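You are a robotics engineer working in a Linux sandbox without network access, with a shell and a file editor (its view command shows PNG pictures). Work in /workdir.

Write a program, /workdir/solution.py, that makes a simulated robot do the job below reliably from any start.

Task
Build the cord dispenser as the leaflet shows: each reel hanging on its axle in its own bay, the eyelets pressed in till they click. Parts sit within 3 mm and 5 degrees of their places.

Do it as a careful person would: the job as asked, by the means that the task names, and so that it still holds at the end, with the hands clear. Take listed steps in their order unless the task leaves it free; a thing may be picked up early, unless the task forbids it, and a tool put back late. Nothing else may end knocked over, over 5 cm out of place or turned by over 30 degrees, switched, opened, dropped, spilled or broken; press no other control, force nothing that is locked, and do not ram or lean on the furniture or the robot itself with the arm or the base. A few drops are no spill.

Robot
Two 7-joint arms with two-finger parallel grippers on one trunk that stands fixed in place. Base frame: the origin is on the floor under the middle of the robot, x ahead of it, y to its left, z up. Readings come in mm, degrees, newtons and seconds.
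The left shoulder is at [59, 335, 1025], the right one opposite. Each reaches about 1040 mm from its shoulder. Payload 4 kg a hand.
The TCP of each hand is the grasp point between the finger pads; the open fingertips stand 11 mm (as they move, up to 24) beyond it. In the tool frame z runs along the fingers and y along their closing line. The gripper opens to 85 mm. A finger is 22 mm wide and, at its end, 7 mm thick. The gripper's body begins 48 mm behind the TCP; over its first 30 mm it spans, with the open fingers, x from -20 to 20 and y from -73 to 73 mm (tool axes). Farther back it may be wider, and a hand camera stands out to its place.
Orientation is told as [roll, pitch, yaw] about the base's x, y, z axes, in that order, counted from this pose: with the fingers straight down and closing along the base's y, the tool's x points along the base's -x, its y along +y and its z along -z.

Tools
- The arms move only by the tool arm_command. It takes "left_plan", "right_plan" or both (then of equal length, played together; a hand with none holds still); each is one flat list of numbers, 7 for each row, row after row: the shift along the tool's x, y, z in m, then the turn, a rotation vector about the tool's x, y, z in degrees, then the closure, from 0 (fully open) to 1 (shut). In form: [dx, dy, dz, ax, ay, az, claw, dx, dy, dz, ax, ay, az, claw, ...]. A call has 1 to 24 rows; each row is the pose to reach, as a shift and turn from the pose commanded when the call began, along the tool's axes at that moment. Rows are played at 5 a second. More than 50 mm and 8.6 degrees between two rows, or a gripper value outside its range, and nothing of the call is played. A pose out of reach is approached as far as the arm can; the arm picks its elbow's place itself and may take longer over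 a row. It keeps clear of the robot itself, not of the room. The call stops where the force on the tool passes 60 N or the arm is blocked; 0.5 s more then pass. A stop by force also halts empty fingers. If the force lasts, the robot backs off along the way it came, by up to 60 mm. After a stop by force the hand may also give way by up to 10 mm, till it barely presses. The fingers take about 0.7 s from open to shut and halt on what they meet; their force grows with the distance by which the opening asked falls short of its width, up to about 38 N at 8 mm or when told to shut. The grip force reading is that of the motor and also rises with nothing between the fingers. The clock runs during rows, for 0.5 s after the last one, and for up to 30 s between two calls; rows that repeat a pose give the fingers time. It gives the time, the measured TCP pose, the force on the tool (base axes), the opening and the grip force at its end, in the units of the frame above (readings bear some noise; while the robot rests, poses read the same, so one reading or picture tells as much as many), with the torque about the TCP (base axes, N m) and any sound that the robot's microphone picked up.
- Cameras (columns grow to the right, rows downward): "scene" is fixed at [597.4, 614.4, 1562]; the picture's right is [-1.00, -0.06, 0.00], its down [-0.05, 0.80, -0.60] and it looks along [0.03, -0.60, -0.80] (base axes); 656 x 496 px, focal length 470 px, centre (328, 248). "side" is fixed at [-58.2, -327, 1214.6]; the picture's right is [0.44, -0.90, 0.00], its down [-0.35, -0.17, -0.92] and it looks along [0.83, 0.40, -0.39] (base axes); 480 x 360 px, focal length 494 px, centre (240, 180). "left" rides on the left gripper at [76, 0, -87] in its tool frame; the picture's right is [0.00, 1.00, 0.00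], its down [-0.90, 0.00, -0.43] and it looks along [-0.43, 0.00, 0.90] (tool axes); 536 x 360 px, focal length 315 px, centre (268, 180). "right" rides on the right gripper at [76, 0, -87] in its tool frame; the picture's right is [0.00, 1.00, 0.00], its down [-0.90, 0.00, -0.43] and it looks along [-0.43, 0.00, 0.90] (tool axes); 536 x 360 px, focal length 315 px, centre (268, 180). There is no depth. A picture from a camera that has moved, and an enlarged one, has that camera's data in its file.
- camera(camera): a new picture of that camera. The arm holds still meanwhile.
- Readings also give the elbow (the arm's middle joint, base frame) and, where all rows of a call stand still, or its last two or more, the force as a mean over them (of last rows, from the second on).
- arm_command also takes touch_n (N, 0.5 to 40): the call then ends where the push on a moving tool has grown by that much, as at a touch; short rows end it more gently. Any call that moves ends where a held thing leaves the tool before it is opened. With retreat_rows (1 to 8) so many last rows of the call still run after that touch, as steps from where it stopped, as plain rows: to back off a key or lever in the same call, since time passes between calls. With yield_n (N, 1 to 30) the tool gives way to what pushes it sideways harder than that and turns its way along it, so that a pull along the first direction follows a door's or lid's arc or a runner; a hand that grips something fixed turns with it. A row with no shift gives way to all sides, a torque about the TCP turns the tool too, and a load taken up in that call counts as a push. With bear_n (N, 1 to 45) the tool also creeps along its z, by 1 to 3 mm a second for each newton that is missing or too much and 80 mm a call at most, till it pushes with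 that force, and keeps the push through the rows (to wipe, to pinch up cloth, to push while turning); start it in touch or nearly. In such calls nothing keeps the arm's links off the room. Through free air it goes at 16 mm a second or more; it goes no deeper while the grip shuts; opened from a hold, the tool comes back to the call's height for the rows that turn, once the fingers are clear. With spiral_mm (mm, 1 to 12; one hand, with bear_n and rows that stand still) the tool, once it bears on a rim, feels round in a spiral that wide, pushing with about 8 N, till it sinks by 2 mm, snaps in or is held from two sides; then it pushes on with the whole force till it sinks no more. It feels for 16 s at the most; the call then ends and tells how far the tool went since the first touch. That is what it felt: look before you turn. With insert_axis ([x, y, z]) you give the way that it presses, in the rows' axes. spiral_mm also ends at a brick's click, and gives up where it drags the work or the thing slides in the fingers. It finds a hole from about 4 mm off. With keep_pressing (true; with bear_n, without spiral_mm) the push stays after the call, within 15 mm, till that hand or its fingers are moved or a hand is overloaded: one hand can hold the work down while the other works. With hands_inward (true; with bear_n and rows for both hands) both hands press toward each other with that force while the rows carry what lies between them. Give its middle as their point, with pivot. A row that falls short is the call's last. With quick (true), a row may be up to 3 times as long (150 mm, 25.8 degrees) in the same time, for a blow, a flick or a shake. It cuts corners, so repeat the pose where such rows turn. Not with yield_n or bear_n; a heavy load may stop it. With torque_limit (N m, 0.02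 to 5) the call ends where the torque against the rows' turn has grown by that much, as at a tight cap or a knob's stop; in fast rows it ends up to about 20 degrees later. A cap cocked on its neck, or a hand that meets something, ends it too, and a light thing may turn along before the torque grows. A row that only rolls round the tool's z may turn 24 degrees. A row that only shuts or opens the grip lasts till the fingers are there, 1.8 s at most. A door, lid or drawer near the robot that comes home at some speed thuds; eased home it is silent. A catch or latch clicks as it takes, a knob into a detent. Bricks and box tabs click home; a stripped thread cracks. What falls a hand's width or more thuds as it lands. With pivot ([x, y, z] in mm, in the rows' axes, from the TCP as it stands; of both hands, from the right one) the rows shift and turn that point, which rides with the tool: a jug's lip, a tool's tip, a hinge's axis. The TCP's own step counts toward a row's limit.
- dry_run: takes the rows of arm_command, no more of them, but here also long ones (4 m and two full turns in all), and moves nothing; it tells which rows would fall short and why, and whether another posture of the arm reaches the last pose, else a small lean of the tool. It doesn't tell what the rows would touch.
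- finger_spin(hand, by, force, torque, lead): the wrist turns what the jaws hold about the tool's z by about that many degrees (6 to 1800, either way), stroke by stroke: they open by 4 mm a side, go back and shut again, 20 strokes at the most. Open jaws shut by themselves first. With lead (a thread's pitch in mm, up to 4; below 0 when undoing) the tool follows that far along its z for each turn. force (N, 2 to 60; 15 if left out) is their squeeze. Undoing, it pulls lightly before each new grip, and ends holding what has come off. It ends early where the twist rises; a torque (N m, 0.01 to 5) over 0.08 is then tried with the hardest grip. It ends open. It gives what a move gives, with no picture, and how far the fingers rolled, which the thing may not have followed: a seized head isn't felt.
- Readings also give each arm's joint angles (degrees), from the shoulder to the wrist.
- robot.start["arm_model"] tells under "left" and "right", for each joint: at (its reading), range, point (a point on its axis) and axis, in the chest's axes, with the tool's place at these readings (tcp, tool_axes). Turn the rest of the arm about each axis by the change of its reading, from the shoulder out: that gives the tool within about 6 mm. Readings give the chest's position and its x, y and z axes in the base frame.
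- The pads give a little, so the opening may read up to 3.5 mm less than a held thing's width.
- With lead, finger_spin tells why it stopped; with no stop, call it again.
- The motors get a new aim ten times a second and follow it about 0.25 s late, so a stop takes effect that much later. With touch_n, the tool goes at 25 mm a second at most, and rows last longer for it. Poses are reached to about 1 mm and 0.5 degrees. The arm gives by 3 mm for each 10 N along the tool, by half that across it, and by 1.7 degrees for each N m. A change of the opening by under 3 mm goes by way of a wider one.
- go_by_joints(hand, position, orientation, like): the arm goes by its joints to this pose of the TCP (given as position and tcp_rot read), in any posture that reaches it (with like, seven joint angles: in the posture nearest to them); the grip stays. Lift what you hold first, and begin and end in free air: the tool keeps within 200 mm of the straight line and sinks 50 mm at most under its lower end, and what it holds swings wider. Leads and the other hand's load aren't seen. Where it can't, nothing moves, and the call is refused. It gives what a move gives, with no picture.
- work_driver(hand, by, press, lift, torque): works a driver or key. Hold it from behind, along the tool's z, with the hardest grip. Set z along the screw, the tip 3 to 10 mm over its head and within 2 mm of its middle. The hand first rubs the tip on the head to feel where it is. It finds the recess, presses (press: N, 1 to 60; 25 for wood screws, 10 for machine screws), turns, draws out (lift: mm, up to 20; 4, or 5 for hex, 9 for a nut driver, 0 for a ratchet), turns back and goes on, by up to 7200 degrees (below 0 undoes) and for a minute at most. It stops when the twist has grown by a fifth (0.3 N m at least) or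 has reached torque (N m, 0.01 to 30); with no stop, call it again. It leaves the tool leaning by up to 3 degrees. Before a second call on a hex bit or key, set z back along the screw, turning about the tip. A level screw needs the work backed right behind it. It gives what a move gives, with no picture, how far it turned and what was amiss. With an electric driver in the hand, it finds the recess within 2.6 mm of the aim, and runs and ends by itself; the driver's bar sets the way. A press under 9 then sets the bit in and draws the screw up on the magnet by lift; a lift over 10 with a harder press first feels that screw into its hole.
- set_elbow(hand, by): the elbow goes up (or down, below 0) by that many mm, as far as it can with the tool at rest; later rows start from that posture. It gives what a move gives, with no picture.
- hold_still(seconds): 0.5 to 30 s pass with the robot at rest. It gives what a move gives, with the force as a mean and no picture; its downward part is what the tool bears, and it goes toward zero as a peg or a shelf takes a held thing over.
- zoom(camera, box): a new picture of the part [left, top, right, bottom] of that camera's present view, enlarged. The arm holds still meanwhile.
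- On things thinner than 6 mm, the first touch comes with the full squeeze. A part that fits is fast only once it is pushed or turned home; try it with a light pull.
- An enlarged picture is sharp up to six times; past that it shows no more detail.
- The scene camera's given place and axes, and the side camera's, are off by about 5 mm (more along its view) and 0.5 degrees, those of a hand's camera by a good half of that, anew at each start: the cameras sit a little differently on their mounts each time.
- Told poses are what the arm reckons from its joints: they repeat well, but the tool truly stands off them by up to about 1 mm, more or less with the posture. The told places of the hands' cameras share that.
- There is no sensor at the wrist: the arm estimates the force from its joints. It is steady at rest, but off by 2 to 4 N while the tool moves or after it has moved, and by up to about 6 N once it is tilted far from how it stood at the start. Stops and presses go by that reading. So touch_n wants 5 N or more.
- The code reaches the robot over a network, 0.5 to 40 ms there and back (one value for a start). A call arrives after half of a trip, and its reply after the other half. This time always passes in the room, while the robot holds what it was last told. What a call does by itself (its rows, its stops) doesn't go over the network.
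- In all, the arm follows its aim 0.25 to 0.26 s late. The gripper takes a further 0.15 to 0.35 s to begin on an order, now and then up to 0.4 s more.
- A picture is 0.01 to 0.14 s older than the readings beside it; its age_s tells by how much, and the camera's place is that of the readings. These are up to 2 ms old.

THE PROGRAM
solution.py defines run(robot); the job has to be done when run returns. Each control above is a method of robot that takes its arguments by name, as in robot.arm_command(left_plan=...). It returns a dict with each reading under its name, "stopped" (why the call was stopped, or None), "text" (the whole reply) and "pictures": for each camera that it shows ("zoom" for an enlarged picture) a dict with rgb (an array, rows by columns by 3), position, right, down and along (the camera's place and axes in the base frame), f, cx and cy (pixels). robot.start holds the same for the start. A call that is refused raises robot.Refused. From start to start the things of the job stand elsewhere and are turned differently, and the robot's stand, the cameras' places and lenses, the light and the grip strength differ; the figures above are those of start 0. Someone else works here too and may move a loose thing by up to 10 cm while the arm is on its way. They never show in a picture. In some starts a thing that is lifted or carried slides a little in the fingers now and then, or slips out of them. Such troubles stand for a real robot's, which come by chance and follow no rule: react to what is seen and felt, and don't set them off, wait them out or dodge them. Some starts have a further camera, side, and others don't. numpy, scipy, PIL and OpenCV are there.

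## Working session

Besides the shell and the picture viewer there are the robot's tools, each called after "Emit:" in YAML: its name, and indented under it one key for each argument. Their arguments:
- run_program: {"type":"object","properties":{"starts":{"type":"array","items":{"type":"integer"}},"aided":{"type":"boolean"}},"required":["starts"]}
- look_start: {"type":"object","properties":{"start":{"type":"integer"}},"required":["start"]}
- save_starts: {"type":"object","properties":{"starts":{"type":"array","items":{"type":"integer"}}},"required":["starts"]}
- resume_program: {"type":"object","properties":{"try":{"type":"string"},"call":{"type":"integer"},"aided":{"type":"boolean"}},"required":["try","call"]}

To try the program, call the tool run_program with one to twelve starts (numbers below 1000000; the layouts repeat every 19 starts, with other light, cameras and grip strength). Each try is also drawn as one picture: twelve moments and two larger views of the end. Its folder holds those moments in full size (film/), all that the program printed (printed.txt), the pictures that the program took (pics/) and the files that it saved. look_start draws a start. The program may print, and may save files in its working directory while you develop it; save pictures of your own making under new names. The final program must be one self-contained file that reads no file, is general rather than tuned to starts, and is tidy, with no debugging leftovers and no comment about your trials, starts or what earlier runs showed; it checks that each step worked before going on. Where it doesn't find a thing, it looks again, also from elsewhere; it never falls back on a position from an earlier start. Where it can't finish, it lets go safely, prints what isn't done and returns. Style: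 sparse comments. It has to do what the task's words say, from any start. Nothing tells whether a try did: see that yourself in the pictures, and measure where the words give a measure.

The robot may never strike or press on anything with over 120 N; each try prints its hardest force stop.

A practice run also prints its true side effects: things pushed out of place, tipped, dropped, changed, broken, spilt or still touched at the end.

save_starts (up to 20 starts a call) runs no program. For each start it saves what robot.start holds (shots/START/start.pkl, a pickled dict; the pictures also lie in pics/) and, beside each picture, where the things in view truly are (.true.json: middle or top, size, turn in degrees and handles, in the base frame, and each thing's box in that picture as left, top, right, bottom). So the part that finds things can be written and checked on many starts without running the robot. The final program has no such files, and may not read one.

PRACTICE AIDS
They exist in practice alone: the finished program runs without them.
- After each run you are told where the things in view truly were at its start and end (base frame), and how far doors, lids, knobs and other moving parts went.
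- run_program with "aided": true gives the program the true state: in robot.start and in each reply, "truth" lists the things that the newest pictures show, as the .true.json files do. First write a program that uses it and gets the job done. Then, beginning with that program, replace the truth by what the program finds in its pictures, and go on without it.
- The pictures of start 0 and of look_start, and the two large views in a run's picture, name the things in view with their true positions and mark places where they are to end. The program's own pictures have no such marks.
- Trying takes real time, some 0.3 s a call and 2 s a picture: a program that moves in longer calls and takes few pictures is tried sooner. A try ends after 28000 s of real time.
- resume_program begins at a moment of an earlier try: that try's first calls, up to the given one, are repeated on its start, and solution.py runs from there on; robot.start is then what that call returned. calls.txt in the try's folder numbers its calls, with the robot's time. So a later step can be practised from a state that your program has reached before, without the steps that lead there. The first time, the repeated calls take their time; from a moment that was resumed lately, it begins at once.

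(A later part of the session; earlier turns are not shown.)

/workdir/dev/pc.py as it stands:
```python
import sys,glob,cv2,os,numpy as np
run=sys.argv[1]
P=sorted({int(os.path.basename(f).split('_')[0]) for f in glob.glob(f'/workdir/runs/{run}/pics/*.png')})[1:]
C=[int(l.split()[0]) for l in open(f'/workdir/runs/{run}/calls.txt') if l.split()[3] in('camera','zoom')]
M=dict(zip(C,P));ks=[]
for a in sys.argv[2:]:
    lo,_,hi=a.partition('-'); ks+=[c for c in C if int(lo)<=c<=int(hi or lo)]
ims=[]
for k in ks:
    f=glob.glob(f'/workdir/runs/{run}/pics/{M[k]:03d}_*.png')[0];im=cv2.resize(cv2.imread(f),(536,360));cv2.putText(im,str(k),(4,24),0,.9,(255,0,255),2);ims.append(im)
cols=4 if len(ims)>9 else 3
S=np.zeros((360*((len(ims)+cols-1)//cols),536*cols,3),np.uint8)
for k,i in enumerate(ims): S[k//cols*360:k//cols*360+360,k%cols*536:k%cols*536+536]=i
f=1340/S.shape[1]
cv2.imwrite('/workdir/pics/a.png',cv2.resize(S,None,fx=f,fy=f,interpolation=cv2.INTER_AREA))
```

View /workdir/pics/a1.png

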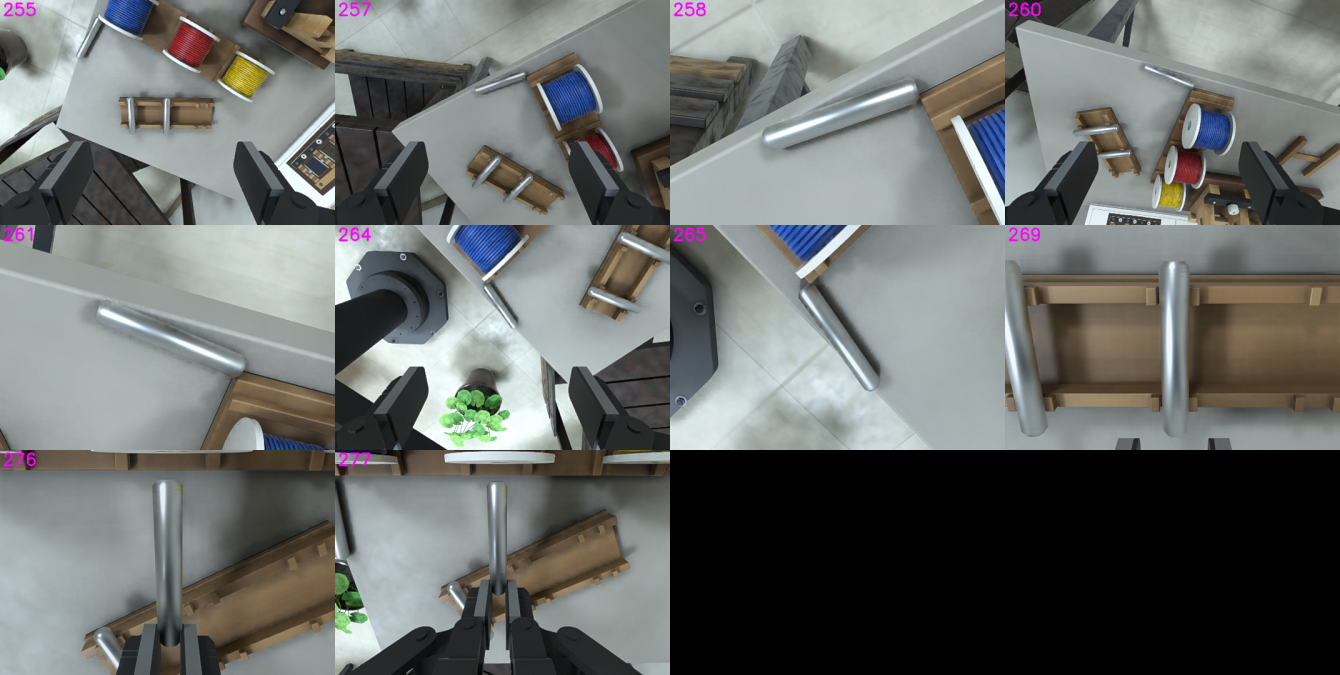

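View /workdir/pics/a2.png

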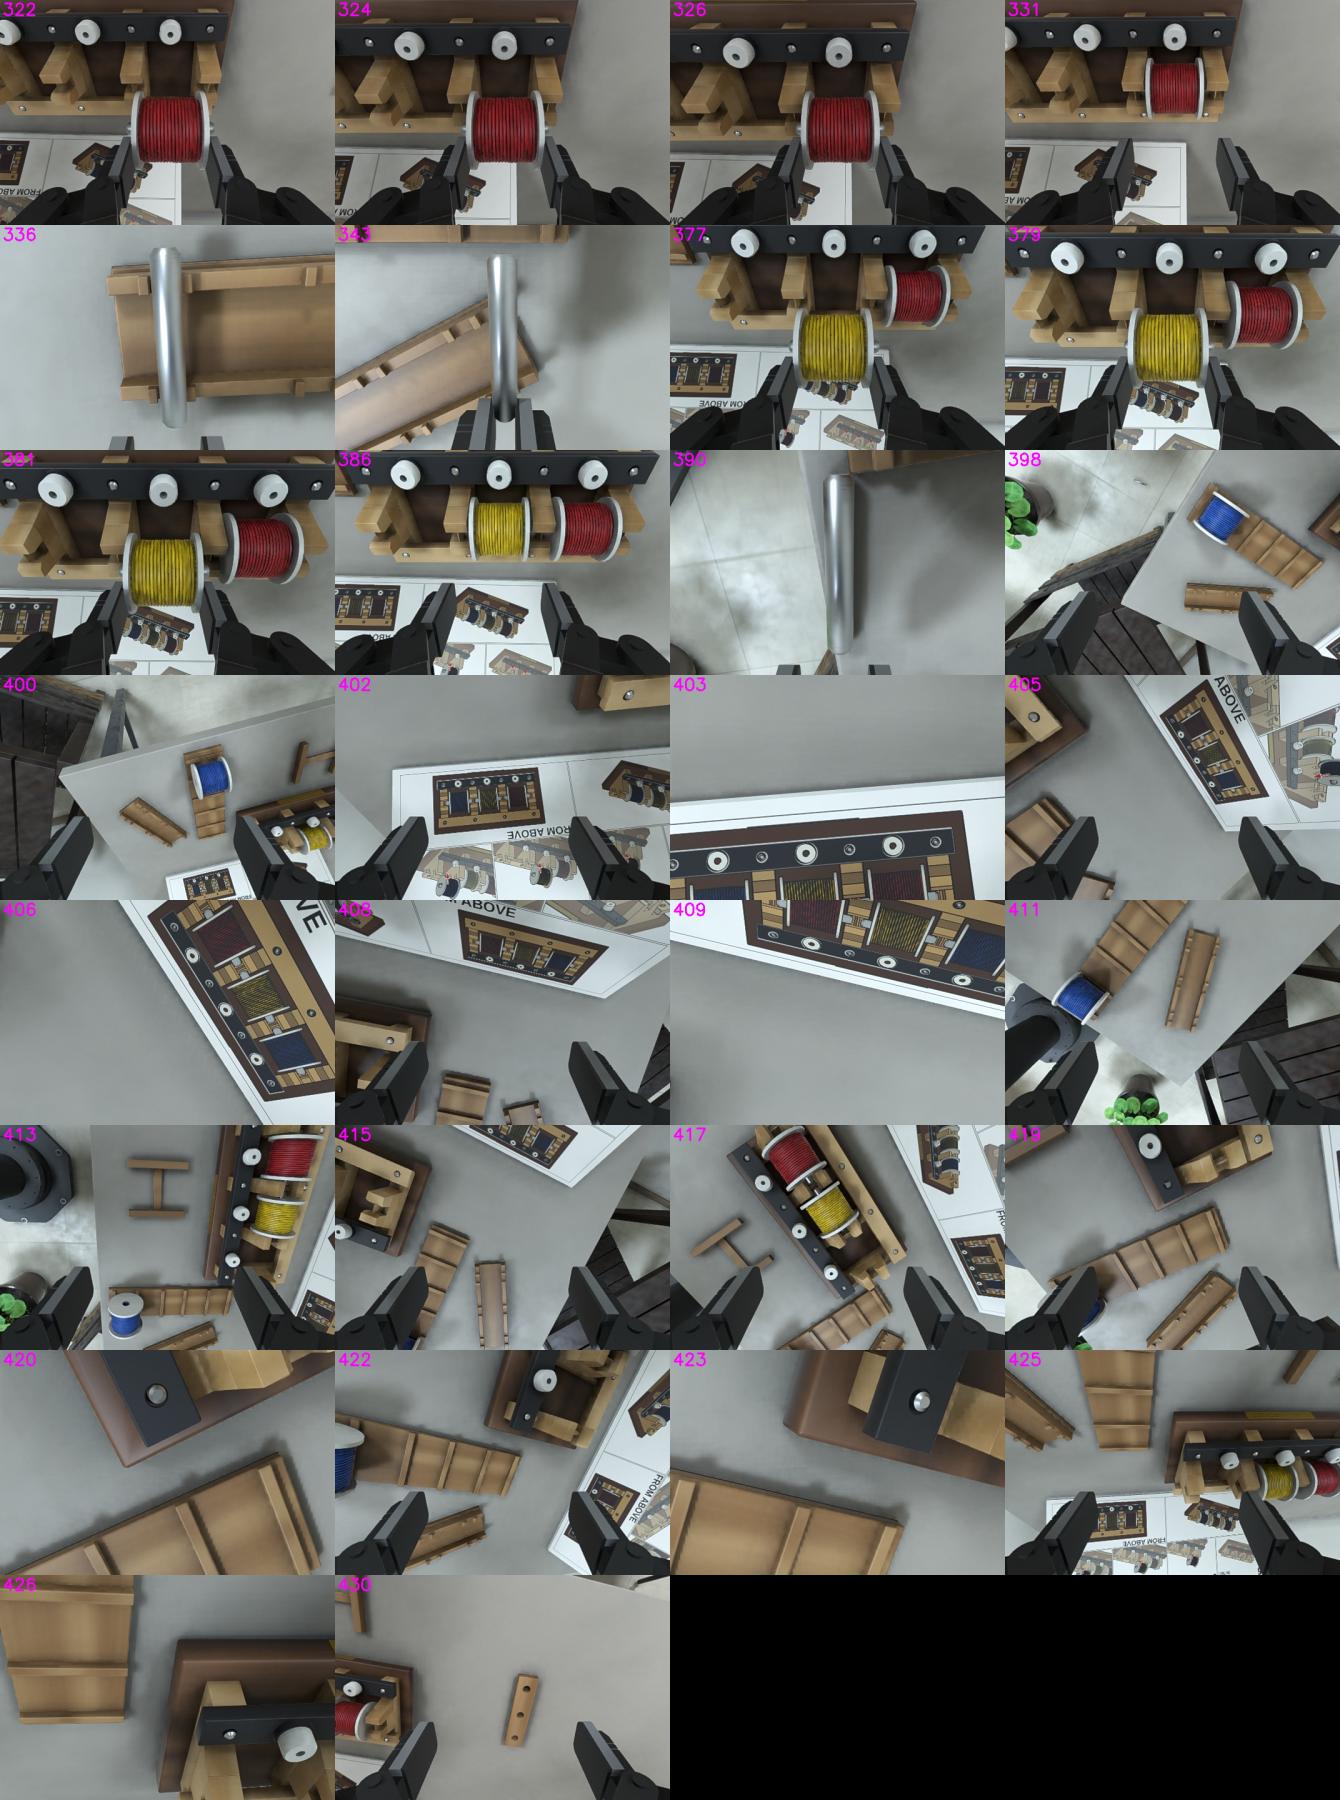

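View /workdir/pics/a3.png

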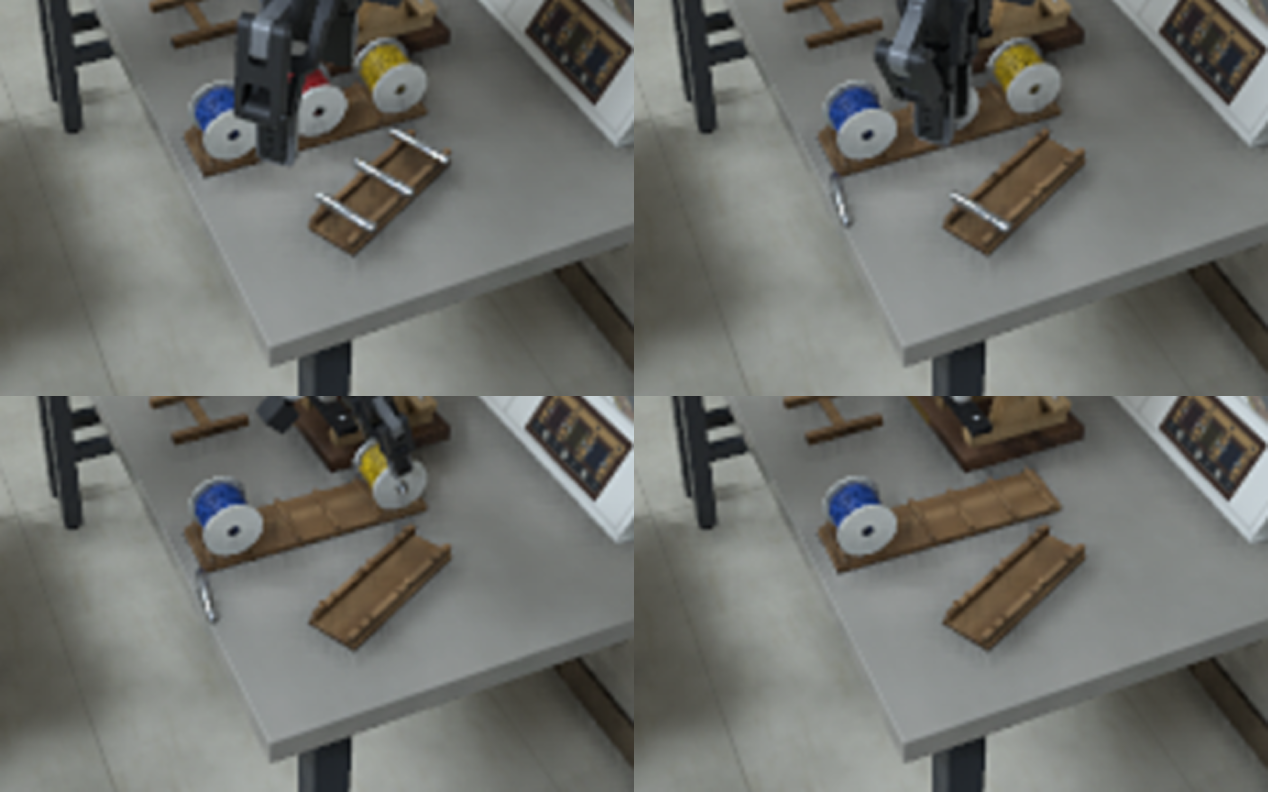

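```bash
cd /workdir; grep -n "def " src/60_job.py | cut -c1-140; sed -n 232,256p runs/038_start9876/calls.txt | awk '{printf "%s:%s:%s ", $1,$2,substr($4,1,1)}'; python3 dev/pc.py 038_start9876 236-255 390
```

```text
9:    def __init__(self, robot):
18:    def overhead(self, pose):
22:    def detour(self, goal):
31:    def travel(self, goal):
43:    def carry(self, goal):
49:    def skim(self, goal):
55:        def at_height(pose):
58:        def free(pose):
75:    def park(self):
81:    def use(self, arm):
88:    def view_of(self, spot, distance, avoid=()):
107:    def survey(self):
128:    def find_base(self, views=()):
152:    def sightings(self, kind):
166:    def search(self, name):
179:    def examine(self, kind, guess):
210:    def see_base(self, views, shifts=(0,)):
224:    def see_part(self, part, view, whole=True, push=0 * Z):
243:    def check_hold(self):
250:    def see_held(self, view=None):
273:    def plans(self, part, start, targets, exact=True):
287:    def can_grasp(self, part, pose, limit=np.inf):
291:    def fetch(self, name, targets):
306:    def rearrange(self, part, targets, limit=np.inf):
330:    def hover(self, part, grasp):
344:    def reach_down(self, part, grasp):
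353:    def centre_axle(self, reel, grasp):
370:    def pick(self, part, plan, mounting=False):
391:    def touch(self, goal):
398:    def drag(self, part):
426:    def let_go(self):
431:    def set_down(self, pose=None):
453:    def line_up(self, end):
470:    def lower(self, end):
489:    def bear_down(self, force, clicks):
498:    def press_home(self, part, clicks):
510:    def is_seated(self, part, end, within=3.0):
526:    def put(self, end):
548:    def thread(self, reel):
553:        def goal(y, z):
556:        def push_to(y, z):
596:    def tuck_in(self, reel):
622:    def prepare_reel(self, reel):
639:    def prepare(self, part):
650:    def advance(self, name):
667:    def mount(self, name):
682:    def withdraw(self):
695:def run(robot):
232:329.9:a 233:330.0:c 234:330.0:z 235:331.0:a 236:333.5:a 237:334.8:a 238:335.7:a 239:337.2:a 240:338.8:a 241:342.0:a 242:344.9:a 243:346.2:a 244:348.1:a 245:348.2:z 246:350.1:a 247:351.9:a 248:353.0:a 249:353.8:a 250:355.7:a 251:356.4:a 252:357.7:a 253:359.5:a 254:361.4:a 255:361.4:c 256:366.0:a 
```

View /workdir/pics/a.png

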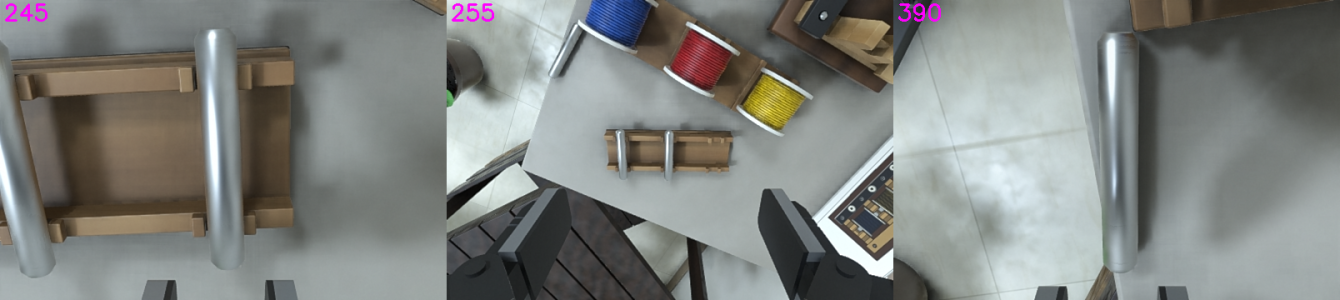

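```bash
cd /workdir; sed -n 1,50p src/60_job.py; sed -n 240,452p src/60_job.py
```

```text
# ---------------------------------------------------------------- the job

SURVEY_SPOTS = ((620, -230), (790, -200), (740, 30), (590, 30), (620, 310), (810, 290))
AWKWARD = 16


class Job:
    def __init__(self, robot):
        self.arms = [Arm(robot, "left"), Arm(robot, "right")]
        self.bench = Bench()
        self.held = self.grasp = self.in_hand = None
        self.tries_in_hand = 0

    # ------------------------------------------------------------ moving about

    def overhead(self, pose):
        """The pose raised till the hand passes over everything on the table."""
        return raised(pose, max(0, self.bench.top(self.held) + 18 - apply(pose, hand_shape(0).corners)[:, 2].min()))

    def detour(self, goal):
        """Where a joint's end bars the straight way, gets to above goal by the joints, high over the table."""
        arm, lift = self.arm, 70 + (self.held.kind.size.max() / 2 if self.held else 0)
        start, end = (raised(self.overhead(raised(pose, -lift)), lift) for pose in (arm.aim, goal))
        for _ in range(5):
            if not arm.play(arm.way(arm.aim, raised(arm.aim, start[2, 3] - arm.aim[2, 3]), 20, 8)):
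                return arm.swing(end)
        raise Setback(f"the {arm.name} arm is stuck")

    def travel(self, goal):
        arm = self.arm
        far = norm((place(goal) - place(arm.aim))[:2]) > 25 or norm(to_twist(inv(arm.aim) @ goal)[3:]) > 12
        try:
            for via in (self.overhead(arm.aim), self.overhead(goal)) if far else ():
                if not np.allclose(via, arm.aim) and not np.allclose(via, goal):
                    arm.move(via)
            arm.move(goal)
        except OutOfReach:
            self.detour(goal)
            arm.move(goal)

    def carry(self, goal):
        try:
            self.skim(goal)
        except OutOfReach:
            self.detour(goal)

    def skim(self, goal):
        """Takes the held part to over goal, no higher than the things on the way require."""
        part.pose = pose
        return part.way_to(before, LEVEL)

    def check_hold(self):
        part = self.held
        part.pose = self.arm.pose @ self.in_hand
        if self.arm.gap < self.grasp.width / 2:
            self.held = None
            raise self.bench.lose(part, "has slipped out of the fingers")

    def see_held(self, view=None):
        """Finds how the held part sits in the fingers. Returns how far it has shifted."""
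        self.check_hold()
        part, tool, guess = self.held, self.arm.pose, self.held.pose
        small = part.shape in (EYELET, AXLE)
        if small or view is None:
            view = self.arm.look(part.corners(), 30)
        freedom = freedom_at(guess, 1.5, 0.4, 0.4, 0.2 if small else 2, tool[:3, 1]) * part.kind.telling
        if part.shape in RAILS:
            freedom[4] = 2
        for width in (1, 4):
            pose, score = nearest_fit([fit([view], part.shape, raised(guess, -slid), freedom * width)
                                       for slid in range(0, 30 if part.shape is CHEEK else 18, 4)], guess)
            dbg('  held', score, to_twist(inv(guess) @ pose), 'gap', self.arm.gap)
            if score > part.kind.good:
                if part.shape is AXLE and abs(pose[2, 3] - guess[2, 3]) < 1.5:
                    pose[2, 3] = guess[2, 3]
                part.pose, self.in_hand = pose, inv(tool) @ pose
                return part.way_to(guess)
        raise Setback(f"the {part.name} has shifted in the fingers")

    # ------------------------------------------------------------ planning

    def plans(self, part, start, targets, exact=True):
        """The easiest way to take a part from start to each of the targets."""
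        best, easiest = [Plan(np.inf, None, None, None, None)] * len(targets), self.bench.easiest
        for arm, grasp in itertools.product(self.arms, part.how.grasps):
            cost = grasp.cost + (arm is not self.arm)
            if any(cost < plan.cost for plan in best) and (grasp.exact or not exact):
                taking, source = easiest(arm, part, start, grasp.pose, part.opening(grasp))
                for k, target in enumerate(targets):
                    if cost + taking < best[k].cost:
                        putting, end = easiest(arm, part, raised(target, 1), grasp.pose, grasp.width + 8)
                        plan = Plan(cost + taking + putting, arm, grasp, source, raised(end, -1))
                        best[k] = min(best[k], plan, key=first)
        return best

    def can_grasp(self, part, pose, limit=np.inf):
        return any(self.bench.easiest(arm, part, pose, grasp.pose, part.opening(grasp))[0] < limit
                   for grasp in part.how.grasps for arm in self.arms)

    def fetch(self, name, targets):
        """Picks up the handiest part for the most awkward of the targets, and returns that target."""
        for attempt in range(5):
            parts = self.search(name) if attempt else self.bench.loose(name)
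            parts = [part for part in parts if self.bench.on_base(part)] or parts
            table = [[(plan.cost, plan, part) for plan in self.plans(part, part.pose, targets)] for part in parts]
            options = [min(column, key=first) for column in zip(*table)]
            cost, plan, part = max([option for option in options if option[0] < AWKWARD] or [min(options, key=first)],
                                   key=first)
            dbg(' plan', name, plan.arm and plan.arm.name, plan.cost, plan.arm and (place(plan.start), lean_of(plan.start @ plan.grasp.pose), np.array(plan.arm.posture(plan.start @ plan.grasp.pose)), np.array(plan.arm.posture(plan.end @ plan.grasp.pose))))
            if cost < AWKWARD or not self.rearrange(part, targets, cost):
                self.pick(part, plan, mounting=True)
                return plan.end
        raise Setback(f"the {name} cannot be taken to its place")

    def rearrange(self, part, targets, limit=np.inf):
        """Sets a part down where it is easier to take on to a target. False if that gains nothing."""
        if not self.can_grasp(part, part.pose):
            self.drag(part)
            raise self.bench.lose(part, "could not be grasped where it lay")
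        extras, stations = self.bench.stations(part)
        onward = np.array([60 - 30 * pose[2, 2] if part.shape in (*RAILS, REEL) and pose[2, 2] < 0.9 else
                           min(map(first, self.plans(part, pose, targets)), default=0) for pose in stations])
        plans = self.plans(part, part.pose, stations, exact=False)
        if all(plan.cost + cost == np.inf for plan, cost in zip(plans, onward)):
            good = np.argsort(onward)[:12]
            onward = [min(onward[good] + [*map(first, self.plans(part, pose, stations[good], exact=False))])
                      if plan.arm else np.inf for plan, pose in zip(plans, stations)]
        options = [plan._replace(cost=extra + plan.cost + cost)
                   for extra, plan, cost in zip(extras, plans, onward) if plan.arm and cost < limit - 4]
        if options:
            plan = min(options, key=first)
            dbg(' rearrange', part.name, plan.arm.name, plan.cost, to_twist(plan.end), lean_of(plan.start @ plan.grasp.pose), lean_of(plan.end @ plan.grasp.pose))
            self.pick(part, plan)
            self.set_down(plan.end)
        return bool(options)

    # ------------------------------------------------------------ picking up and setting down

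    def hover(self, part, grasp):
        """Brings the open hand just short of its grasp and finds the part exactly."""
        for _ in range(4):
            goal = part.pose @ grasp.pose
            self.travel(raised(goal, part.corners()[:, 2].max() + 14 - apply(goal, hand_shape(0).corners)[:, 2].min()))
            self.arm.grip(part.opening(grasp))
            try:
                if self.see_part(part, self.arm.look(part.corners())) < 4:
                    return
            except Setback:
                self.bench.blocked.append(goal)
                raise
        raise self.bench.lose(part, "does not keep still")

    def reach_down(self, part, grasp):
        arm, goal = self.arm, part.pose @ grasp.pose
        arm.trim()
        arm.feel(goal, 8, 5)
        if arm.pose[2, 3] > goal[2, 3] + 3:
            self.bench.blocked.append(goal)
            arm.move(raised(arm.pose, 30))
            raise self.bench.lose(part, "cannot be reached by the fingers")

    def centre_axle(self, reel, grasp):
        """Centres the reel between the fingers, then the axle, whose length proves that it is there."""
        arm = self.arm
        self.reach_down(reel, grasp)
        arm.grip(grasp.width - 2)
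        arm.grip(OPEN)
        self.reach_down(reel, pinch(0, (0, 0, 0), 63, 7, np.degrees(np.arcsin(grasp.pose[0, 2]))))
        arm.grip(58)
        length = arm.gap
        dbg('  squeeze', arm.gap)
        arm.grip(reel.opening(grasp))
        arm.move(raised(reel.pose @ grasp.pose, 3), 8)
        if length < 61.3:
            self.bench.threaded.remove(reel.name)
            self.bench.last_seen["axle"] = place(reel.pose)
            raise self.bench.lose(reel, "has no axle in it")

    def pick(self, part, plan, mounting=False):
        if not plan.arm:
            raise self.bench.lose(part, "cannot be grasped where it lies")
        self.use(plan.arm)
        arm, grasp, part.pose = plan.arm, plan.grasp, plan.start
        self.hover(part, grasp)
        if mounting and part.shape is REEL:
            self.centre_axle(part, grasp)
        self.reach_down(part, grasp)
        arm.grip(0)
        lag = to_twist(inv(arm.pose) @ part.pose @ grasp.pose)
        dbg('  gap', arm.gap, arm.force, lag)
        if abs(arm.gap - grasp.width + 1) > (3 if grasp.exact else 8):
            self.bench.blocked.append(part.pose @ grasp.pose)
            arm.grip(max(arm.gap, grasp.width) + part.how.spare)
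            arm.move(raised(arm.aim, 30))
            raise self.bench.lose(part, "was not between the fingers")
        self.held, self.grasp, self.tries_in_hand = part, grasp, 0
        self.in_hand = from_twist(lag * (1, 0, 1, 0, 1, 0)) @ inv(grasp.pose)
        arm.move(raised(arm.aim, 14), 5)

    def touch(self, goal):
        """Sets the shut fingertips lightly on something."""
        self.travel(raised(goal, 45))
        self.arm.grip(0)
        self.arm.settle(raised(goal, 12))
        self.arm.feel(raised(goal, -6), 5, 2)

    def drag(self, part):
        """Draws a part to where it can be grasped, with the shut fingertips bearing on its top."""
        bench, skin, hand = self.bench, apply(part.pose, part.shape.skin), hand_shape(0).skin
        top = apply(part.pose, part.kind.inner).mean(0)
        top[2] = skin[norm((skin - top) * LEVEL, axis=1) < 12, 2].max()
        poses = [pinch(0, top, 0, -abs(lean) / 8, lean, yaw).pose for lean in LEANS[::3] for yaw in range(0, 360, 15)]
        holds = sorted(((arm.effort(pose), arm, pose) for pose in poses for arm in self.arms
                        if arm.effort(pose) < np.inf and bench.room(apply(pose, hand), part) > -2), key=first)
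        ways = [length * turn(z=yaw)[:3, 0] for length in (11, 20, 35, 55, 90) for yaw in range(0, 360, 20)]
        tightest = min(bench.room(skin + 2 * Z, part), 0) - 1
        for way in sorted(ways, key=lambda way: norm(way) + way[0] / 2):
            steps = np.linspace(0 * way, way, 6)
            if bench.room(np.vstack(skin + 2 * Z + steps[:, None]), part) < tightest:
                continue
            free = ((arm, pose) for _, arm, pose in holds if arm.strain(shift(*way) @ pose) < np.inf
                    and bench.room(np.vstack(apply(pose, hand) + steps[:, None]), part) > -2)
            arm, pose = next(free, (None, None))
            if arm and self.can_grasp(part, shift(*0.8 * way) @ part.pose, 12):
                dbg(' drag', part.name, arm.name, way, lean_of(pose))
                self.use(arm)
                self.travel(self.overhead(pose))
                arm.grip(0)
                self.touch(pose)
                arm.push(4)
                arm.feel(shift(*way) @ arm.aim, 14)
                return arm.move(self.overhead(raised(arm.aim, 20)), 10)
        return None

    def let_go(self):
        self.check_hold()
        self.held = None
        self.arm.grip(self.arm.gap + 9)

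    def set_down(self, pose=None):
        """Sets the held part down at pose, or else wherever that is easiest."""
        part, arm, bench = self.held, self.arm, self.bench
        if pose is None:
            options = [(extra, *bench.easiest(arm, part, station, inv(self.in_hand), self.grasp.width + 8))
                       for extra, station in zip(*bench.stations(part))]
            pose = min(options, key=lambda option: option[0] + min(option[1], 99))[2]
        self.carry(pose @ inv(self.in_hand))
        arm.move(raised(pose @ inv(self.in_hand), 25), 20)
        with contextlib.suppress(Setback):
            self.see_held()
        if self.held:
            arm.settle(raised(pose @ inv(self.in_hand), 13))
            arm.feel(raised(pose @ inv(self.in_hand), -0.5), 6, 2)
            self.let_go()
            arm.move(arm.aim @ shift(z=-35), 8)
            bench.lose(part, "has been set down")
            if any(alike(pose, home, 3) for home in bench.homes[part.name]):
                bench.add(part.kind, pose)

    # ------------------------------------------------------------ mounting
```

```bash
cd /workdir; sed -n 545,720p src/60_job.py; cat dev/b.sh; ls dev
```

```text
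            raise bench.lose(part, "has not gone home")
        bench.set_seat(part, min(STEPS[part.name], key=lambda seat: norm(seat - place(end))))

    def thread(self, reel):
        """Pushes the held axle through a reel where it lies. A reel that gives way shows that the axle missed."""
        axle, arm, bench = self.held, self.arm, self.bench
        reel.pose = bench.easiest(arm, axle, reel.pose, self.grasp.pose, 18)[1]

        def goal(y, z):
            return reel.pose @ shift(0, y, z) @ inv(self.in_hand)

        def push_to(y, z):
            start = place(arm.pose)
            arm.trim()
            arm.feel(goal(y, z), 8, 3)
            dbg('  in', to_twist(inv(reel.pose) @ arm.pose @ self.in_hand))
            self.check_hold()
            return self.see_part(reel, arm.look(), False, (place(arm.pose) - start) * LEVEL)

        self.carry(goal(-68, 0))
        arm.move(goal(-64, 14), 12)
        self.see_held()
        self.see_part(reel, arm.look(), False)
        arm.move(goal(-60, 0), 5)
        try:
            for z in (0, 1.6, -1.6):
                arm.settle(goal(-56.5, z))
                if push_to(-49.5, z) < 1.5:
                    break
            else:
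                raise Setback(f"the axle does not find the bore of the {reel.name}")
            home, z, lowest = reel.pose, z - 0.5, z - 2
            for y in (-39, -27, -15, -2):
                while (given := push_to(y, z)) > 3.5:
                    # A reel that rides on the axle is drawn back and let down on its rack.
                    push_to(y - 2 * given, z)
                    if z < lowest or reel.way_to(home, LEVEL) > 8:
                        raise Setback(f"the axle pushes the {reel.name} away")
                    z -= 1
                    arm.move(raised(arm.aim, -1), 3)
        except Setback:
            if not self.held:
                bench.threaded.add(reel.name)
                bench.last_seen[reel.name] = place(reel.pose)
            arm.move(goal(-65, np.clip(z, -2, 0)), 5)
            raise
        self.let_go()
        bench.parts.remove(axle)
        bench.threaded.add(reel.name)
        arm.move(goal(-15, 2), 8)

    def tuck_in(self, reel):
        """Looks whether an axle sticks out of a reel; if so, pushes it in with the side of the shut fingers."""
        bench, views = self.bench, []
        for _ in range(2):
            self.view_of(place(reel.pose), 230, views)
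            views.append(self.arm.look(apply(reel.pose, REEL.corners * (1, 3.5, 1))))
        offset = axle_offset(views, reel.pose, bench.things())
        dbg('  tuck', offset)
        facing = reel.pose @ turn(z=180 * (offset > 0))
        outward = shift(*(offset + 7 * np.sign(offset)) * reel.pose[:3, 1])
        goals = [facing @ pinch(0, (0, -44, 0), 0, 5, 0, yaw, tilt).pose
                 for yaw in (-90, 90) for tilt in both_ways(0, 15, 30, 45)]
        goals = [goal for goal in goals
                 if all(bench.room(apply(pose, hand_shape(0).skin), reel) > 2 for pose in (goal, outward @ goal))]
        cost, arm, goal = min(((arm.effort(goal) + 2 * (arm is not self.arm), arm, goal)
                               for arm in self.arms for goal in goals), key=first, default=(np.inf, None, None))
        if abs(offset) > 7 and cost < np.inf:
            bench.threaded.add(reel.name)
            self.use(arm)
            self.travel(self.overhead(outward @ goal))
            arm.grip(0)
            arm.move(raised(outward @ goal, 45), 20)
            for pose in (outward @ goal, goal):
                arm.feel(pose, 8, 4)
            arm.move(self.overhead(arm.aim), 10)

    def prepare_reel(self, reel):
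        """Takes a step towards a reel that lies ready with its axle in it. True if it does already."""
        bench = self.bench
        cradled = lies_like(raised(reel.kind.rests[0], bench.table), reel.pose, 3)
        roomy = bench.room(apply(reel.pose, REEL.skin * (1.2, 2.6, 1)), reel, floor=False) > 1
        handy = cradled or reel.name in bench.threaded and roomy and reel.pose[2, 2] > 0.99
        if not handy and self.rearrange(reel, []):
            return False
        if bench.last_seen.pop(reel.name, None) is not None:
            self.tuck_in(reel)
        if reel.name in bench.threaded:
            return True
        self.search("axle")
        self.fetch("axle", [reel.pose])
        self.thread(reel)
        return False

    def prepare(self, part):
        """Does what a part needs before it is fetched. True if it is to be fetched now."""
        for seat in self.bench.open_seats(part.name) if part.shape is EYELET else ():
            if norm(place(part.pose) - apply(self.bench.base, seat)) < 5 and part.pose[2, 2] > 0.9:
                self.press_home(part, self.arm.clicks)
                if not self.is_seated(part, shift(*seat)):
                    raise self.bench.lose(part, "has not gone home")
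                self.bench.set_seat(part, seat)
                return False
        return part.shape is not REEL or self.prepare_reel(part)

    def advance(self, name):
        """Mounts one part of a sort, or takes a step towards that."""
        bench = self.bench
        if self.held:
            self.check_hold()
            self.tries_in_hand += 1
            if self.tries_in_hand > 3 or self.held.name != name or not self.grasp.exact:
                return self.set_down()
        elif not self.prepare(self.search(name)[-1]):
            return None
        seats = [bench.base @ shift(*seat) for seat in bench.open_seats(name)]
        if not self.held:
            return self.put(inv(bench.base) @ self.fetch(name, seats))
        cost, end = min((bench.easiest(self.arm, self.held, seat, inv(self.in_hand), self.grasp.width + 8)
                         for seat in seats), key=first)
        return self.put(inv(bench.base) @ end) if cost < np.inf else self.set_down()

    def mount(self, name):
        """Mounts one part of a sort, trying again after setbacks."""
        count, troubles = len(self.bench.open_seats(name)), Counter()
        for _ in range(24):
            try:
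                self.advance(name)
            except Setback as setback:
                dbg('SETBACK', setback)
                troubles[str(setback)] += 1
                if troubles[str(setback)] > 5:
                    raise
            if len(self.bench.open_seats(name)) < count:
                return
        raise Setback(f"the {name} cannot be taken to its place")

    def withdraw(self):
        """Sets down what is still held, if need be straight below, and takes the hand out of the way."""
        for attempt in range(4):
            with contextlib.suppress(Setback):
                if self.held and attempt < 2:
                    self.set_down()
                elif self.held:
                    self.arm.feel(raised(self.arm.aim, self.bench.table - self.arm.aim[2, 3]), 6, 5)
                    self.let_go()
                return self.park()
        return print("The hand could not be taken clear.")


def run(robot):
    job = Job(robot)
    try:
        job.survey()
        for name in STEPS:
            while job.bench.open_seats(name):
                job.mount(name)
    except Setback as setback:
        print(f"Giving up: {setback}. Not mounted:",
              ", ".join(name for name in STEPS for _ in job.bench.open_seats(name)))
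    job.withdraw()
cd /workdir; cat src/*.py dev/tail.py > solution.py; python3 solution.py
ax.py
b.sh
bd.sh
bias.py
blk.py
boss.py
c1.py
c2.py
c3.py
c4.py
c5.py
common.py
dims.py
dims2.py
dims3.py
drops.py
e2.py
ed.py
ev.py
exam.py
fb.py
feas.py
feas2.py
final.py
jt.py
lib0.py
marg.py
meas.py
mkset.py
mont.py
odd.py
odd2.py
odd3.py
off.py
pc.py
pic.py
plan.py
pm.py
pp.py
s.sh
sc.py
sum.py
surv.py
surv2.py
survey.pkl
tail.py
thr.py
thrsum.py
tr.py
unused.py
x1.py
```

```bash
cd /workdir; cat > solution.py <<'E'
def run(robot):
    s = robot.start
    print(s["stopped"], {k: s[k] for k in s if k.startswith("right_") and "joint" not in k and "elbow" not in k})
    print([l for l in s["text"].splitlines() if not l.startswith(("left_", "right_", "chest"))])
    robot.camera(camera="right")
E
```

```text
(no output)
```

Emit:
resume_program:
  try: "038_start9876"
  call: 392

```text
start 9876: the program ran to its end; ended at 544 s after 1 calls; force stops 0; side effects: cd axle2 is still touched; picture: runs/039_start9876/film.png
truly, at the start (base frame, mm): dispenser base middle [733.0, 43.0, 750.0], turned -89.0 degrees; side cheek middle [612.0, 214.0, 775.0], turned -86.0 degrees; side cheek middle [569.0, 278.0, 775.0], turned -84.0 degrees; side cheek middle [798.0, 222.0, 775.0], turned -96.0 degrees; side cheek middle [769.0, 287.0, 775.0], turned -85.0 degrees; steel axle middle [593.0, -280.0, 761.0], turned -153.0 degrees; red reel middle [618.0, -144.0, 776.0], turned 180.0 degrees; steel axle middle [642.0, -255.0, 761.0], turned -153.0 degrees; yellow reel middle [703.0, -145.0, 776.0], turned 180.0 degrees; steel axle middle [691.0, -230.0, 761.0], turned -153.0 degrees; blue reel middle [533.0, -144.0, 776.0], turned 180.0 degrees; guide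 rail middle [551.0, 58.0, 759.0], turned -88.0 degrees; tie rail middle [605.0, 60.0, 757.0], turned -88.0 degrees; cord eyelet middle [654.0, 354.0, 755.0], turned -87.0 degrees; cord eyelet middle [704.0, 356.0, 755.0], turned -87.0 degrees; cord eyelet middle [754.0, 358.0, 755.0], turned -87.0 degrees
truly, at the end (base frame, mm): dispenser base middle [733.0, 43.0, 750.0], turned -89.0 degrees; side cheek middle [734.0, 7.0, 783.0], turned -89.0 degrees; side cheek middle [732.0, 77.0, 783.0], turned -88.0 degrees; side cheek middle [730.0, 147.0, 783.0], turned -88.0 degrees; side cheek middle [735.0, -63.0, 783.0], turned -89.0 degrees; red reel middle [731.0, 112.0, 803.0], turned -179.0 degrees; yellow reel middle [733.0, 42.0, 803.0], turned -179.0 degrees; steel axle middle [493.0, -204.0, 745.0], turned -9.0 degrees; blue reel middle [534.0, -144.0, 776.0], turned 180.0 degrees; guide rail middle [687.0, 41.0, 785.0], turned -89.0 degrees; tie rail middle [778.0, 43.0, 783.0], turned -89.0 degrees; cord eyelet middle [686.0, 111.0, 793.0], turned -100.0 degrees; cord eyelet middle [687.0, 41.0, 793.0], turned -101.0 degrees; cord eyelet middle [689.0, -29.0, 793.0], turned -117.0 degrees; axle rest middle [642.0, -254.0, 750.0], turned -63.0 degrees; reel cradle middle [616.0, -144.0, 746.0], turned -90.0 degrees
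None {'right_position': [487.3, -238.6, 766.3], 'right_tcp_rot': [-0.1, -0.3, -98.5], 'right_contact_force': [-0.4, 0.0, 0.4], 'right_mean force': [-0.38, 0.0, 0.57], 'right_moment': [0.17, -0.02, 0.06], 'right_finger_gap': 10.0, 'right_grip_force': 32.2}
['time_s: 544.0', "right joints allow a turn about the tool's z of: [300.0, -160.0]"]
```

Emit:
resume_program:
  try: "038_start9876"
  call: 251

```text
start 9876: the program ran to its end; ended at 356 s after 1 calls; force stops 0; side effects: none; picture: runs/040_start9876/film.png
truly, at the start (base frame, mm): dispenser base middle [733.0, 43.0, 750.0], turned -89.0 degrees; side cheek middle [612.0, 214.0, 775.0], turned -86.0 degrees; side cheek middle [569.0, 278.0, 775.0], turned -84.0 degrees; side cheek middle [798.0, 222.0, 775.0], turned -96.0 degrees; side cheek middle [769.0, 287.0, 775.0], turned -85.0 degrees; steel axle middle [593.0, -280.0, 761.0], turned -153.0 degrees; red reel middle [618.0, -144.0, 776.0], turned 180.0 degrees; steel axle middle [642.0, -255.0, 761.0], turned -153.0 degrees; yellow reel middle [703.0, -145.0, 776.0], turned 180.0 degrees; steel axle middle [691.0, -230.0, 761.0], turned -153.0 degrees; blue reel middle [533.0, -144.0, 776.0], turned 180.0 degrees; guide rail middle [551.0, 58.0, 759.0], turned -88.0 degrees; tie rail middle [605.0, 60.0, 757.0], turned -88.0 degrees; cord eyelet middle [654.0, 354.0, 755.0], turned -87.0 degrees; cord eyelet middle [704.0, 356.0, 755.0], turned -87.0 degrees; cord eyelet middle [754.0, 358.0, 755.0], turned -87.0 degrees
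truly, at the end (base frame, mm): dispenser base middle [733.0, 43.0, 750.0], turned -89.0 degrees; side cheek middle [734.0, 7.0, 783.0], turned -89.0 degrees; side cheek middle [732.0, 77.0, 783.0], turned -88.0 degrees; side cheek middle [730.0, 147.0, 783.0], turned -88.0 degrees; side cheek middle [735.0, -63.0, 783.0], turned -89.0 degrees; steel axle middle [593.0, -280.0, 761.0], turned -153.0 degrees; red reel middle [618.0, -144.0, 776.0], turned 180.0 degrees; steel axle middle [642.0, -255.0, 761.0], turned -153.0 degrees; yellow reel middle [703.0, -145.0, 776.0], turned 180.0 degrees; steel axle middle [493.0, -204.0, 745.0], turned -8.0 degrees; blue reel middle [533.0, -144.0, 776.0], turned 180.0 degrees; guide rail middle [687.0, 41.0, 785.0], turned -89.0 degrees; tie rail middle [778.0, 43.0, 783.0], turned -89.0 degrees; cord eyelet middle [686.0, 111.0, 793.0], turned -100.0 degrees; cord eyelet middle [687.0, 41.0, 793.0], turned -101.0 degrees; cord eyelet middle [689.0, -29.0, 793.0], turned -117.0 degrees
stopped in row 2 (right hand): the held thing left the tool; the commanded pose is now the measured one {'right_position': [616.5, -246.9, 810.1], 'right_tcp_rot': [-0.1, 0.0, -90.5], 'right_contact_force': [0.1, 0.7, 0.9], 'right_moment': [0.06, -0.09, 0.13], 'right_finger_gap': 0.0, 'right_grip_force': 23.9}
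['time_s: 356.4', "right joints allow a turn about the tool's z of: [300.0, -130.0]", 'stopped in row 2 (right hand): the held thing left the tool; the commanded pose is now the measured one']
```

```bash
cd /workdir; cp solution.py /tmp/probe.py; cp /tmp/solution_v36.py solution.py; ls runs | tail -3
```

```text
038_start9876
039_start9876
040_start9876
```

```bash
cd /workdir; cp /tmp/probe.py solution.py; for s in 1234 705 123456; do echo $s; awk '{c=substr($4,1,1); if(c=="a")c="."; printf "%s", c; if(NR%100==0) printf " %d\n", NR}' runs/03[78]_start$s/calls.txt; echo; done; for d in runs/037_* runs/038_*; do echo -n "$(basename $d):$(wc -l < $d/calls.txt) "; done
```

```text
1234
zzzz..c.c.c.c..c.c..c.cz.cz.cz...z.......c.c.c.......c.....z.......c.c.c......c....z.....c.c.c...... 100
.c....z.......c.c.c......c....c.........c......c........c.......c.c.c..c...c........c.c.c..c...c.... 200
.......c.........c.c.c.c...c.........c......c........c.......c.c.c......c...c...c.......c.c.c.c..... 300
.c....z.......cz.cz.cz........z.......cz.cz.cz.........z.......cz.cz.cz.........z......zc....c.c.c.c 400
.c......z..............c.c.c....c...z.........c.cz.cz.cz...z......zc.....c.c.c.c.c......z........... 500
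...c.c.c....c...z...c.cz.cz.cz...z...c.cz.cz.cz...z......z..........z......zc.....c.c.c.c.c......z.. 600
............c.c.c....c.
705
zzzz..c.c.c.c..c.c..c.cz.cz.cz....z.....c.c.c.......c.....z.........c.c.c.c....z.........c.c.c...... 100
c.....z.........c.c.c......c....z.......c.c.c.......c....c.........c.c.c......c...c...c.......c.c.c. 200
.....c....z.......cz.cz.cz.........z.........cz.cz.cz.........z.......cz.cz.cz.........z......zc...c 300
.c.c.c.c......z..............c.c.c....c...z......zc...c.c.c.c.c......z..............c.c.c....c...z.. 400
....zc.....c.c.c.c.c......z................c.c.c....c.
123456
zzzz..c.c.c.c..c.c..c.cz.cz.cz....z.....c.c.c......c.....z.......c.c.c......c.....z.......c.c.c....c 100
.......c.....z.........c.c.c......c....c.........c.c.c......c...c...c.......c.c.c......c....z....... 200
..cz.cz.cz.........z.......cz.cz.cz.........z.......cz.cz.cz.........z......zc.....c.c.c.c.c......z. 300
...............c.c.c....c..cz.cz...z......zc.....c.c.c.c.c......z............c.c.c....c...z......zc. 400
....c.c.c.c.c......z................c.c.c....c.
037_start318406:430 037_start52871:518 037_start612:449 037_start613:446 037_start614:491 037_start615:460 037_start616:477 037_start617:423 037_start618:449 037_start623:413 037_start7310:489 037_start777215:416 038_start1234:623 038_start123456:447 038_start45678:435 038_start654321:409 038_start700:410 038_start701:419 038_start702:404 038_start703:423 038_start704:432 038_start705:454 038_start706:427 038_start9876:575 
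```

Emit:
resume_program:
  try: "038_start9876"
  call: 395

```text
start 9876: the program ran to its end; ended at 548 s after 1 calls; force stops 0; side effects: cd axle2 is still touched; picture: runs/041_start9876/film.png
truly, at the start (base frame, mm): dispenser base middle [733.0, 43.0, 750.0], turned -89.0 degrees; side cheek middle [612.0, 214.0, 775.0], turned -86.0 degrees; side cheek middle [569.0, 278.0, 775.0], turned -84.0 degrees; side cheek middle [798.0, 222.0, 775.0], turned -96.0 degrees; side cheek middle [769.0, 287.0, 775.0], turned -85.0 degrees; steel axle middle [593.0, -280.0, 761.0], turned -153.0 degrees; red reel middle [618.0, -144.0, 776.0], turned 180.0 degrees; steel axle middle [642.0, -255.0, 761.0], turned -153.0 degrees; yellow reel middle [703.0, -145.0, 776.0], turned 180.0 degrees; steel axle middle [691.0, -230.0, 761.0], turned -153.0 degrees; blue reel middle [533.0, -144.0, 776.0], turned 180.0 degrees; guide rail middle [551.0, 58.0, 759.0], turned -88.0 degrees; tie rail middle [605.0, 60.0, 757.0], turned -88.0 degrees; cord eyelet middle [654.0, 354.0, 755.0], turned -87.0 degrees; cord eyelet middle [704.0, 356.0, 755.0], turned -87.0 degrees; cord eyelet middle [754.0, 358.0, 755.0], turned -87.0 degrees
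truly, at the end (base frame, mm): dispenser base middle [733.0, 43.0, 750.0], turned -89.0 degrees; side cheek middle [734.0, 7.0, 783.0], turned -89.0 degrees; side cheek middle [732.0, 77.0, 783.0], turned -88.0 degrees; side cheek middle [730.0, 147.0, 783.0], turned -88.0 degrees; side cheek middle [735.0, -63.0, 783.0], turned -89.0 degrees; red reel middle [731.0, 112.0, 803.0], turned -179.0 degrees; yellow reel middle [733.0, 42.0, 803.0], turned -179.0 degrees; steel axle middle [493.0, -204.0, 852.0], turned -9.0 degrees; blue reel middle [534.0, -144.0, 776.0], turned 180.0 degrees; guide rail middle [687.0, 41.0, 785.0], turned -89.0 degrees; tie rail middle [778.0, 43.0, 783.0], turned -89.0 degrees; cord eyelet middle [686.0, 111.0, 793.0], turned -100.0 degrees; cord eyelet middle [687.0, 41.0, 793.0], turned -101.0 degrees; cord eyelet middle [689.0, -29.0, 793.0], turned -117.0 degrees; axle rest middle [642.0, -254.0, 750.0], turned -63.0 degrees; reel cradle middle [616.0, -144.0, 746.0], turned -90.0 degrees
None {'right_position': [487.5, -238.7, 873.9], 'right_tcp_rot': [-0.1, -0.2, -98.5], 'right_contact_force': [0.2, 0.3, -1.1], 'right_moment': [0.0, -0.06, -0.07], 'right_finger_gap': 10.0, 'right_grip_force': 32.0}
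['time_s: 547.5', "right joints allow a turn about the tool's z of: [300.0, -160.0]"]
```

```bash
cd /workdir; cp /tmp/solution_v36.py solution.py; cmp solution.py runs/038_start9876/solution.py && echo restored
```

```text
restored
```

```bash
cd /workdir; cp /tmp/probe.py solution.py; python3 dev/pc.py 038_start1234 128-262; cp pics/a.png pics/a1.png; python3 dev/pc.py 038_start1234 432-452 515-585; cp pics/a.png pics/a2.png; sed -n 49,75p src/60_job.py
```

```text
    def skim(self, goal):
        """Takes the held part to over goal, no higher than the things on the way require."""
        arm, height = self.arm, self.arm.aim[2, 3]
        sliding = (24 if self.held.shape is CHEEK else 8) * Z
        points = np.vstack([hand_shape(self.grasp.width).skin, apply(self.in_hand, self.held.shape.skin)])

        def at_height(pose):
            return raised(pose, height - pose[2, 3])

        def free(pose):
            return self.bench.room(apply(at_height(pose), points) - sliding, self.held, within=11) > 10

        # What stands far back is first drawn forward, away from the leaflet.
        behind = arm.aim[0, 3] - max(goal[0, 3], self.bench.base[0, 3] + 30)
        for end in [shift(-behind) @ arm.aim] * int(behind > 30) + [goal]:
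            way = [arm.aim, *arm.way(arm.aim, end, 8, 3)]
            for k, pose in enumerate(way):
                if not free(pose):
                    if k > 2:
                        arm.move(at_height(way[k - 2]), 20)
                    while not all(map(free, way[k:k + 8])):
                        height += 6
                    arm.move(at_height(arm.aim), 20)
            arm.move(at_height(end), 20)
            dbg('  carried', height - self.bench.table)

    def park(self):
```

Emit:
resume_program:
  try: "038_start9876"
  call: 396

```text
start 9876: the program ran to its end; ended at 550 s after 1 calls; force stops 0; side effects: cd axle2 is still touched; picture: runs/042_start9876/film.png
truly, at the start (base frame, mm): dispenser base middle [733.0, 43.0, 750.0], turned -89.0 degrees; side cheek middle [612.0, 214.0, 775.0], turned -86.0 degrees; side cheek middle [569.0, 278.0, 775.0], turned -84.0 degrees; side cheek middle [798.0, 222.0, 775.0], turned -96.0 degrees; side cheek middle [769.0, 287.0, 775.0], turned -85.0 degrees; steel axle middle [593.0, -280.0, 761.0], turned -153.0 degrees; red reel middle [618.0, -144.0, 776.0], turned 180.0 degrees; steel axle middle [642.0, -255.0, 761.0], turned -153.0 degrees; yellow reel middle [703.0, -145.0, 776.0], turned 180.0 degrees; steel axle middle [691.0, -230.0, 761.0], turned -153.0 degrees; blue reel middle [533.0, -144.0, 776.0], turned 180.0 degrees; guide rail middle [551.0, 58.0, 759.0], turned -88.0 degrees; tie rail middle [605.0, 60.0, 757.0], turned -88.0 degrees; cord eyelet middle [654.0, 354.0, 755.0], turned -87.0 degrees; cord eyelet middle [704.0, 356.0, 755.0], turned -87.0 degrees; cord eyelet middle [754.0, 358.0, 755.0], turned -87.0 degrees
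truly, at the end (base frame, mm): dispenser base middle [733.0, 43.0, 750.0], turned -89.0 degrees; side cheek middle [734.0, 7.0, 783.0], turned -89.0 degrees; side cheek middle [732.0, 77.0, 783.0], turned -88.0 degrees; side cheek middle [730.0, 147.0, 783.0], turned -88.0 degrees; side cheek middle [735.0, -63.0, 783.0], turned -89.0 degrees; red reel middle [731.0, 112.0, 803.0], turned -179.0 degrees; yellow reel middle [733.0, 42.0, 803.0], turned -179.0 degrees; steel axle middle [466.0, -160.0, 932.0], turned 31.0 degrees; blue reel middle [534.0, -144.0, 776.0], turned 180.0 degrees; guide rail middle [687.0, 41.0, 785.0], turned -89.0 degrees; tie rail middle [778.0, 43.0, 783.0], turned -89.0 degrees; cord eyelet middle [686.0, 111.0, 793.0], turned -100.0 degrees; cord eyelet middle [687.0, 41.0, 793.0], turned -101.0 degrees; cord eyelet middle [689.0, -29.0, 793.0], turned -117.0 degrees; reel cradle middle [616.0, -144.0, 746.0], turned -90.0 degrees; axle rest middle [642.0, -254.0, 750.0], turned -63.0 degrees
None {'right_position': [484.2, -189.4, 953.1], 'right_tcp_rot': [0.1, -0.3, -58.1], 'right_contact_force': [-0.1, 0.8, 0.9], 'right_moment': [0.01, 0.05, 0.01], 'right_finger_gap': 10.0, 'right_grip_force': 32.0}
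['time_s: 549.7', "right joints allow a turn about the tool's z of: [340.0, -130.0]"]
```

```bash
cd /workdir; cp /tmp/solution_v36.py solution.py; cmp solution.py runs/038_start9876/solution.py && echo restored
```

```text
restored
```

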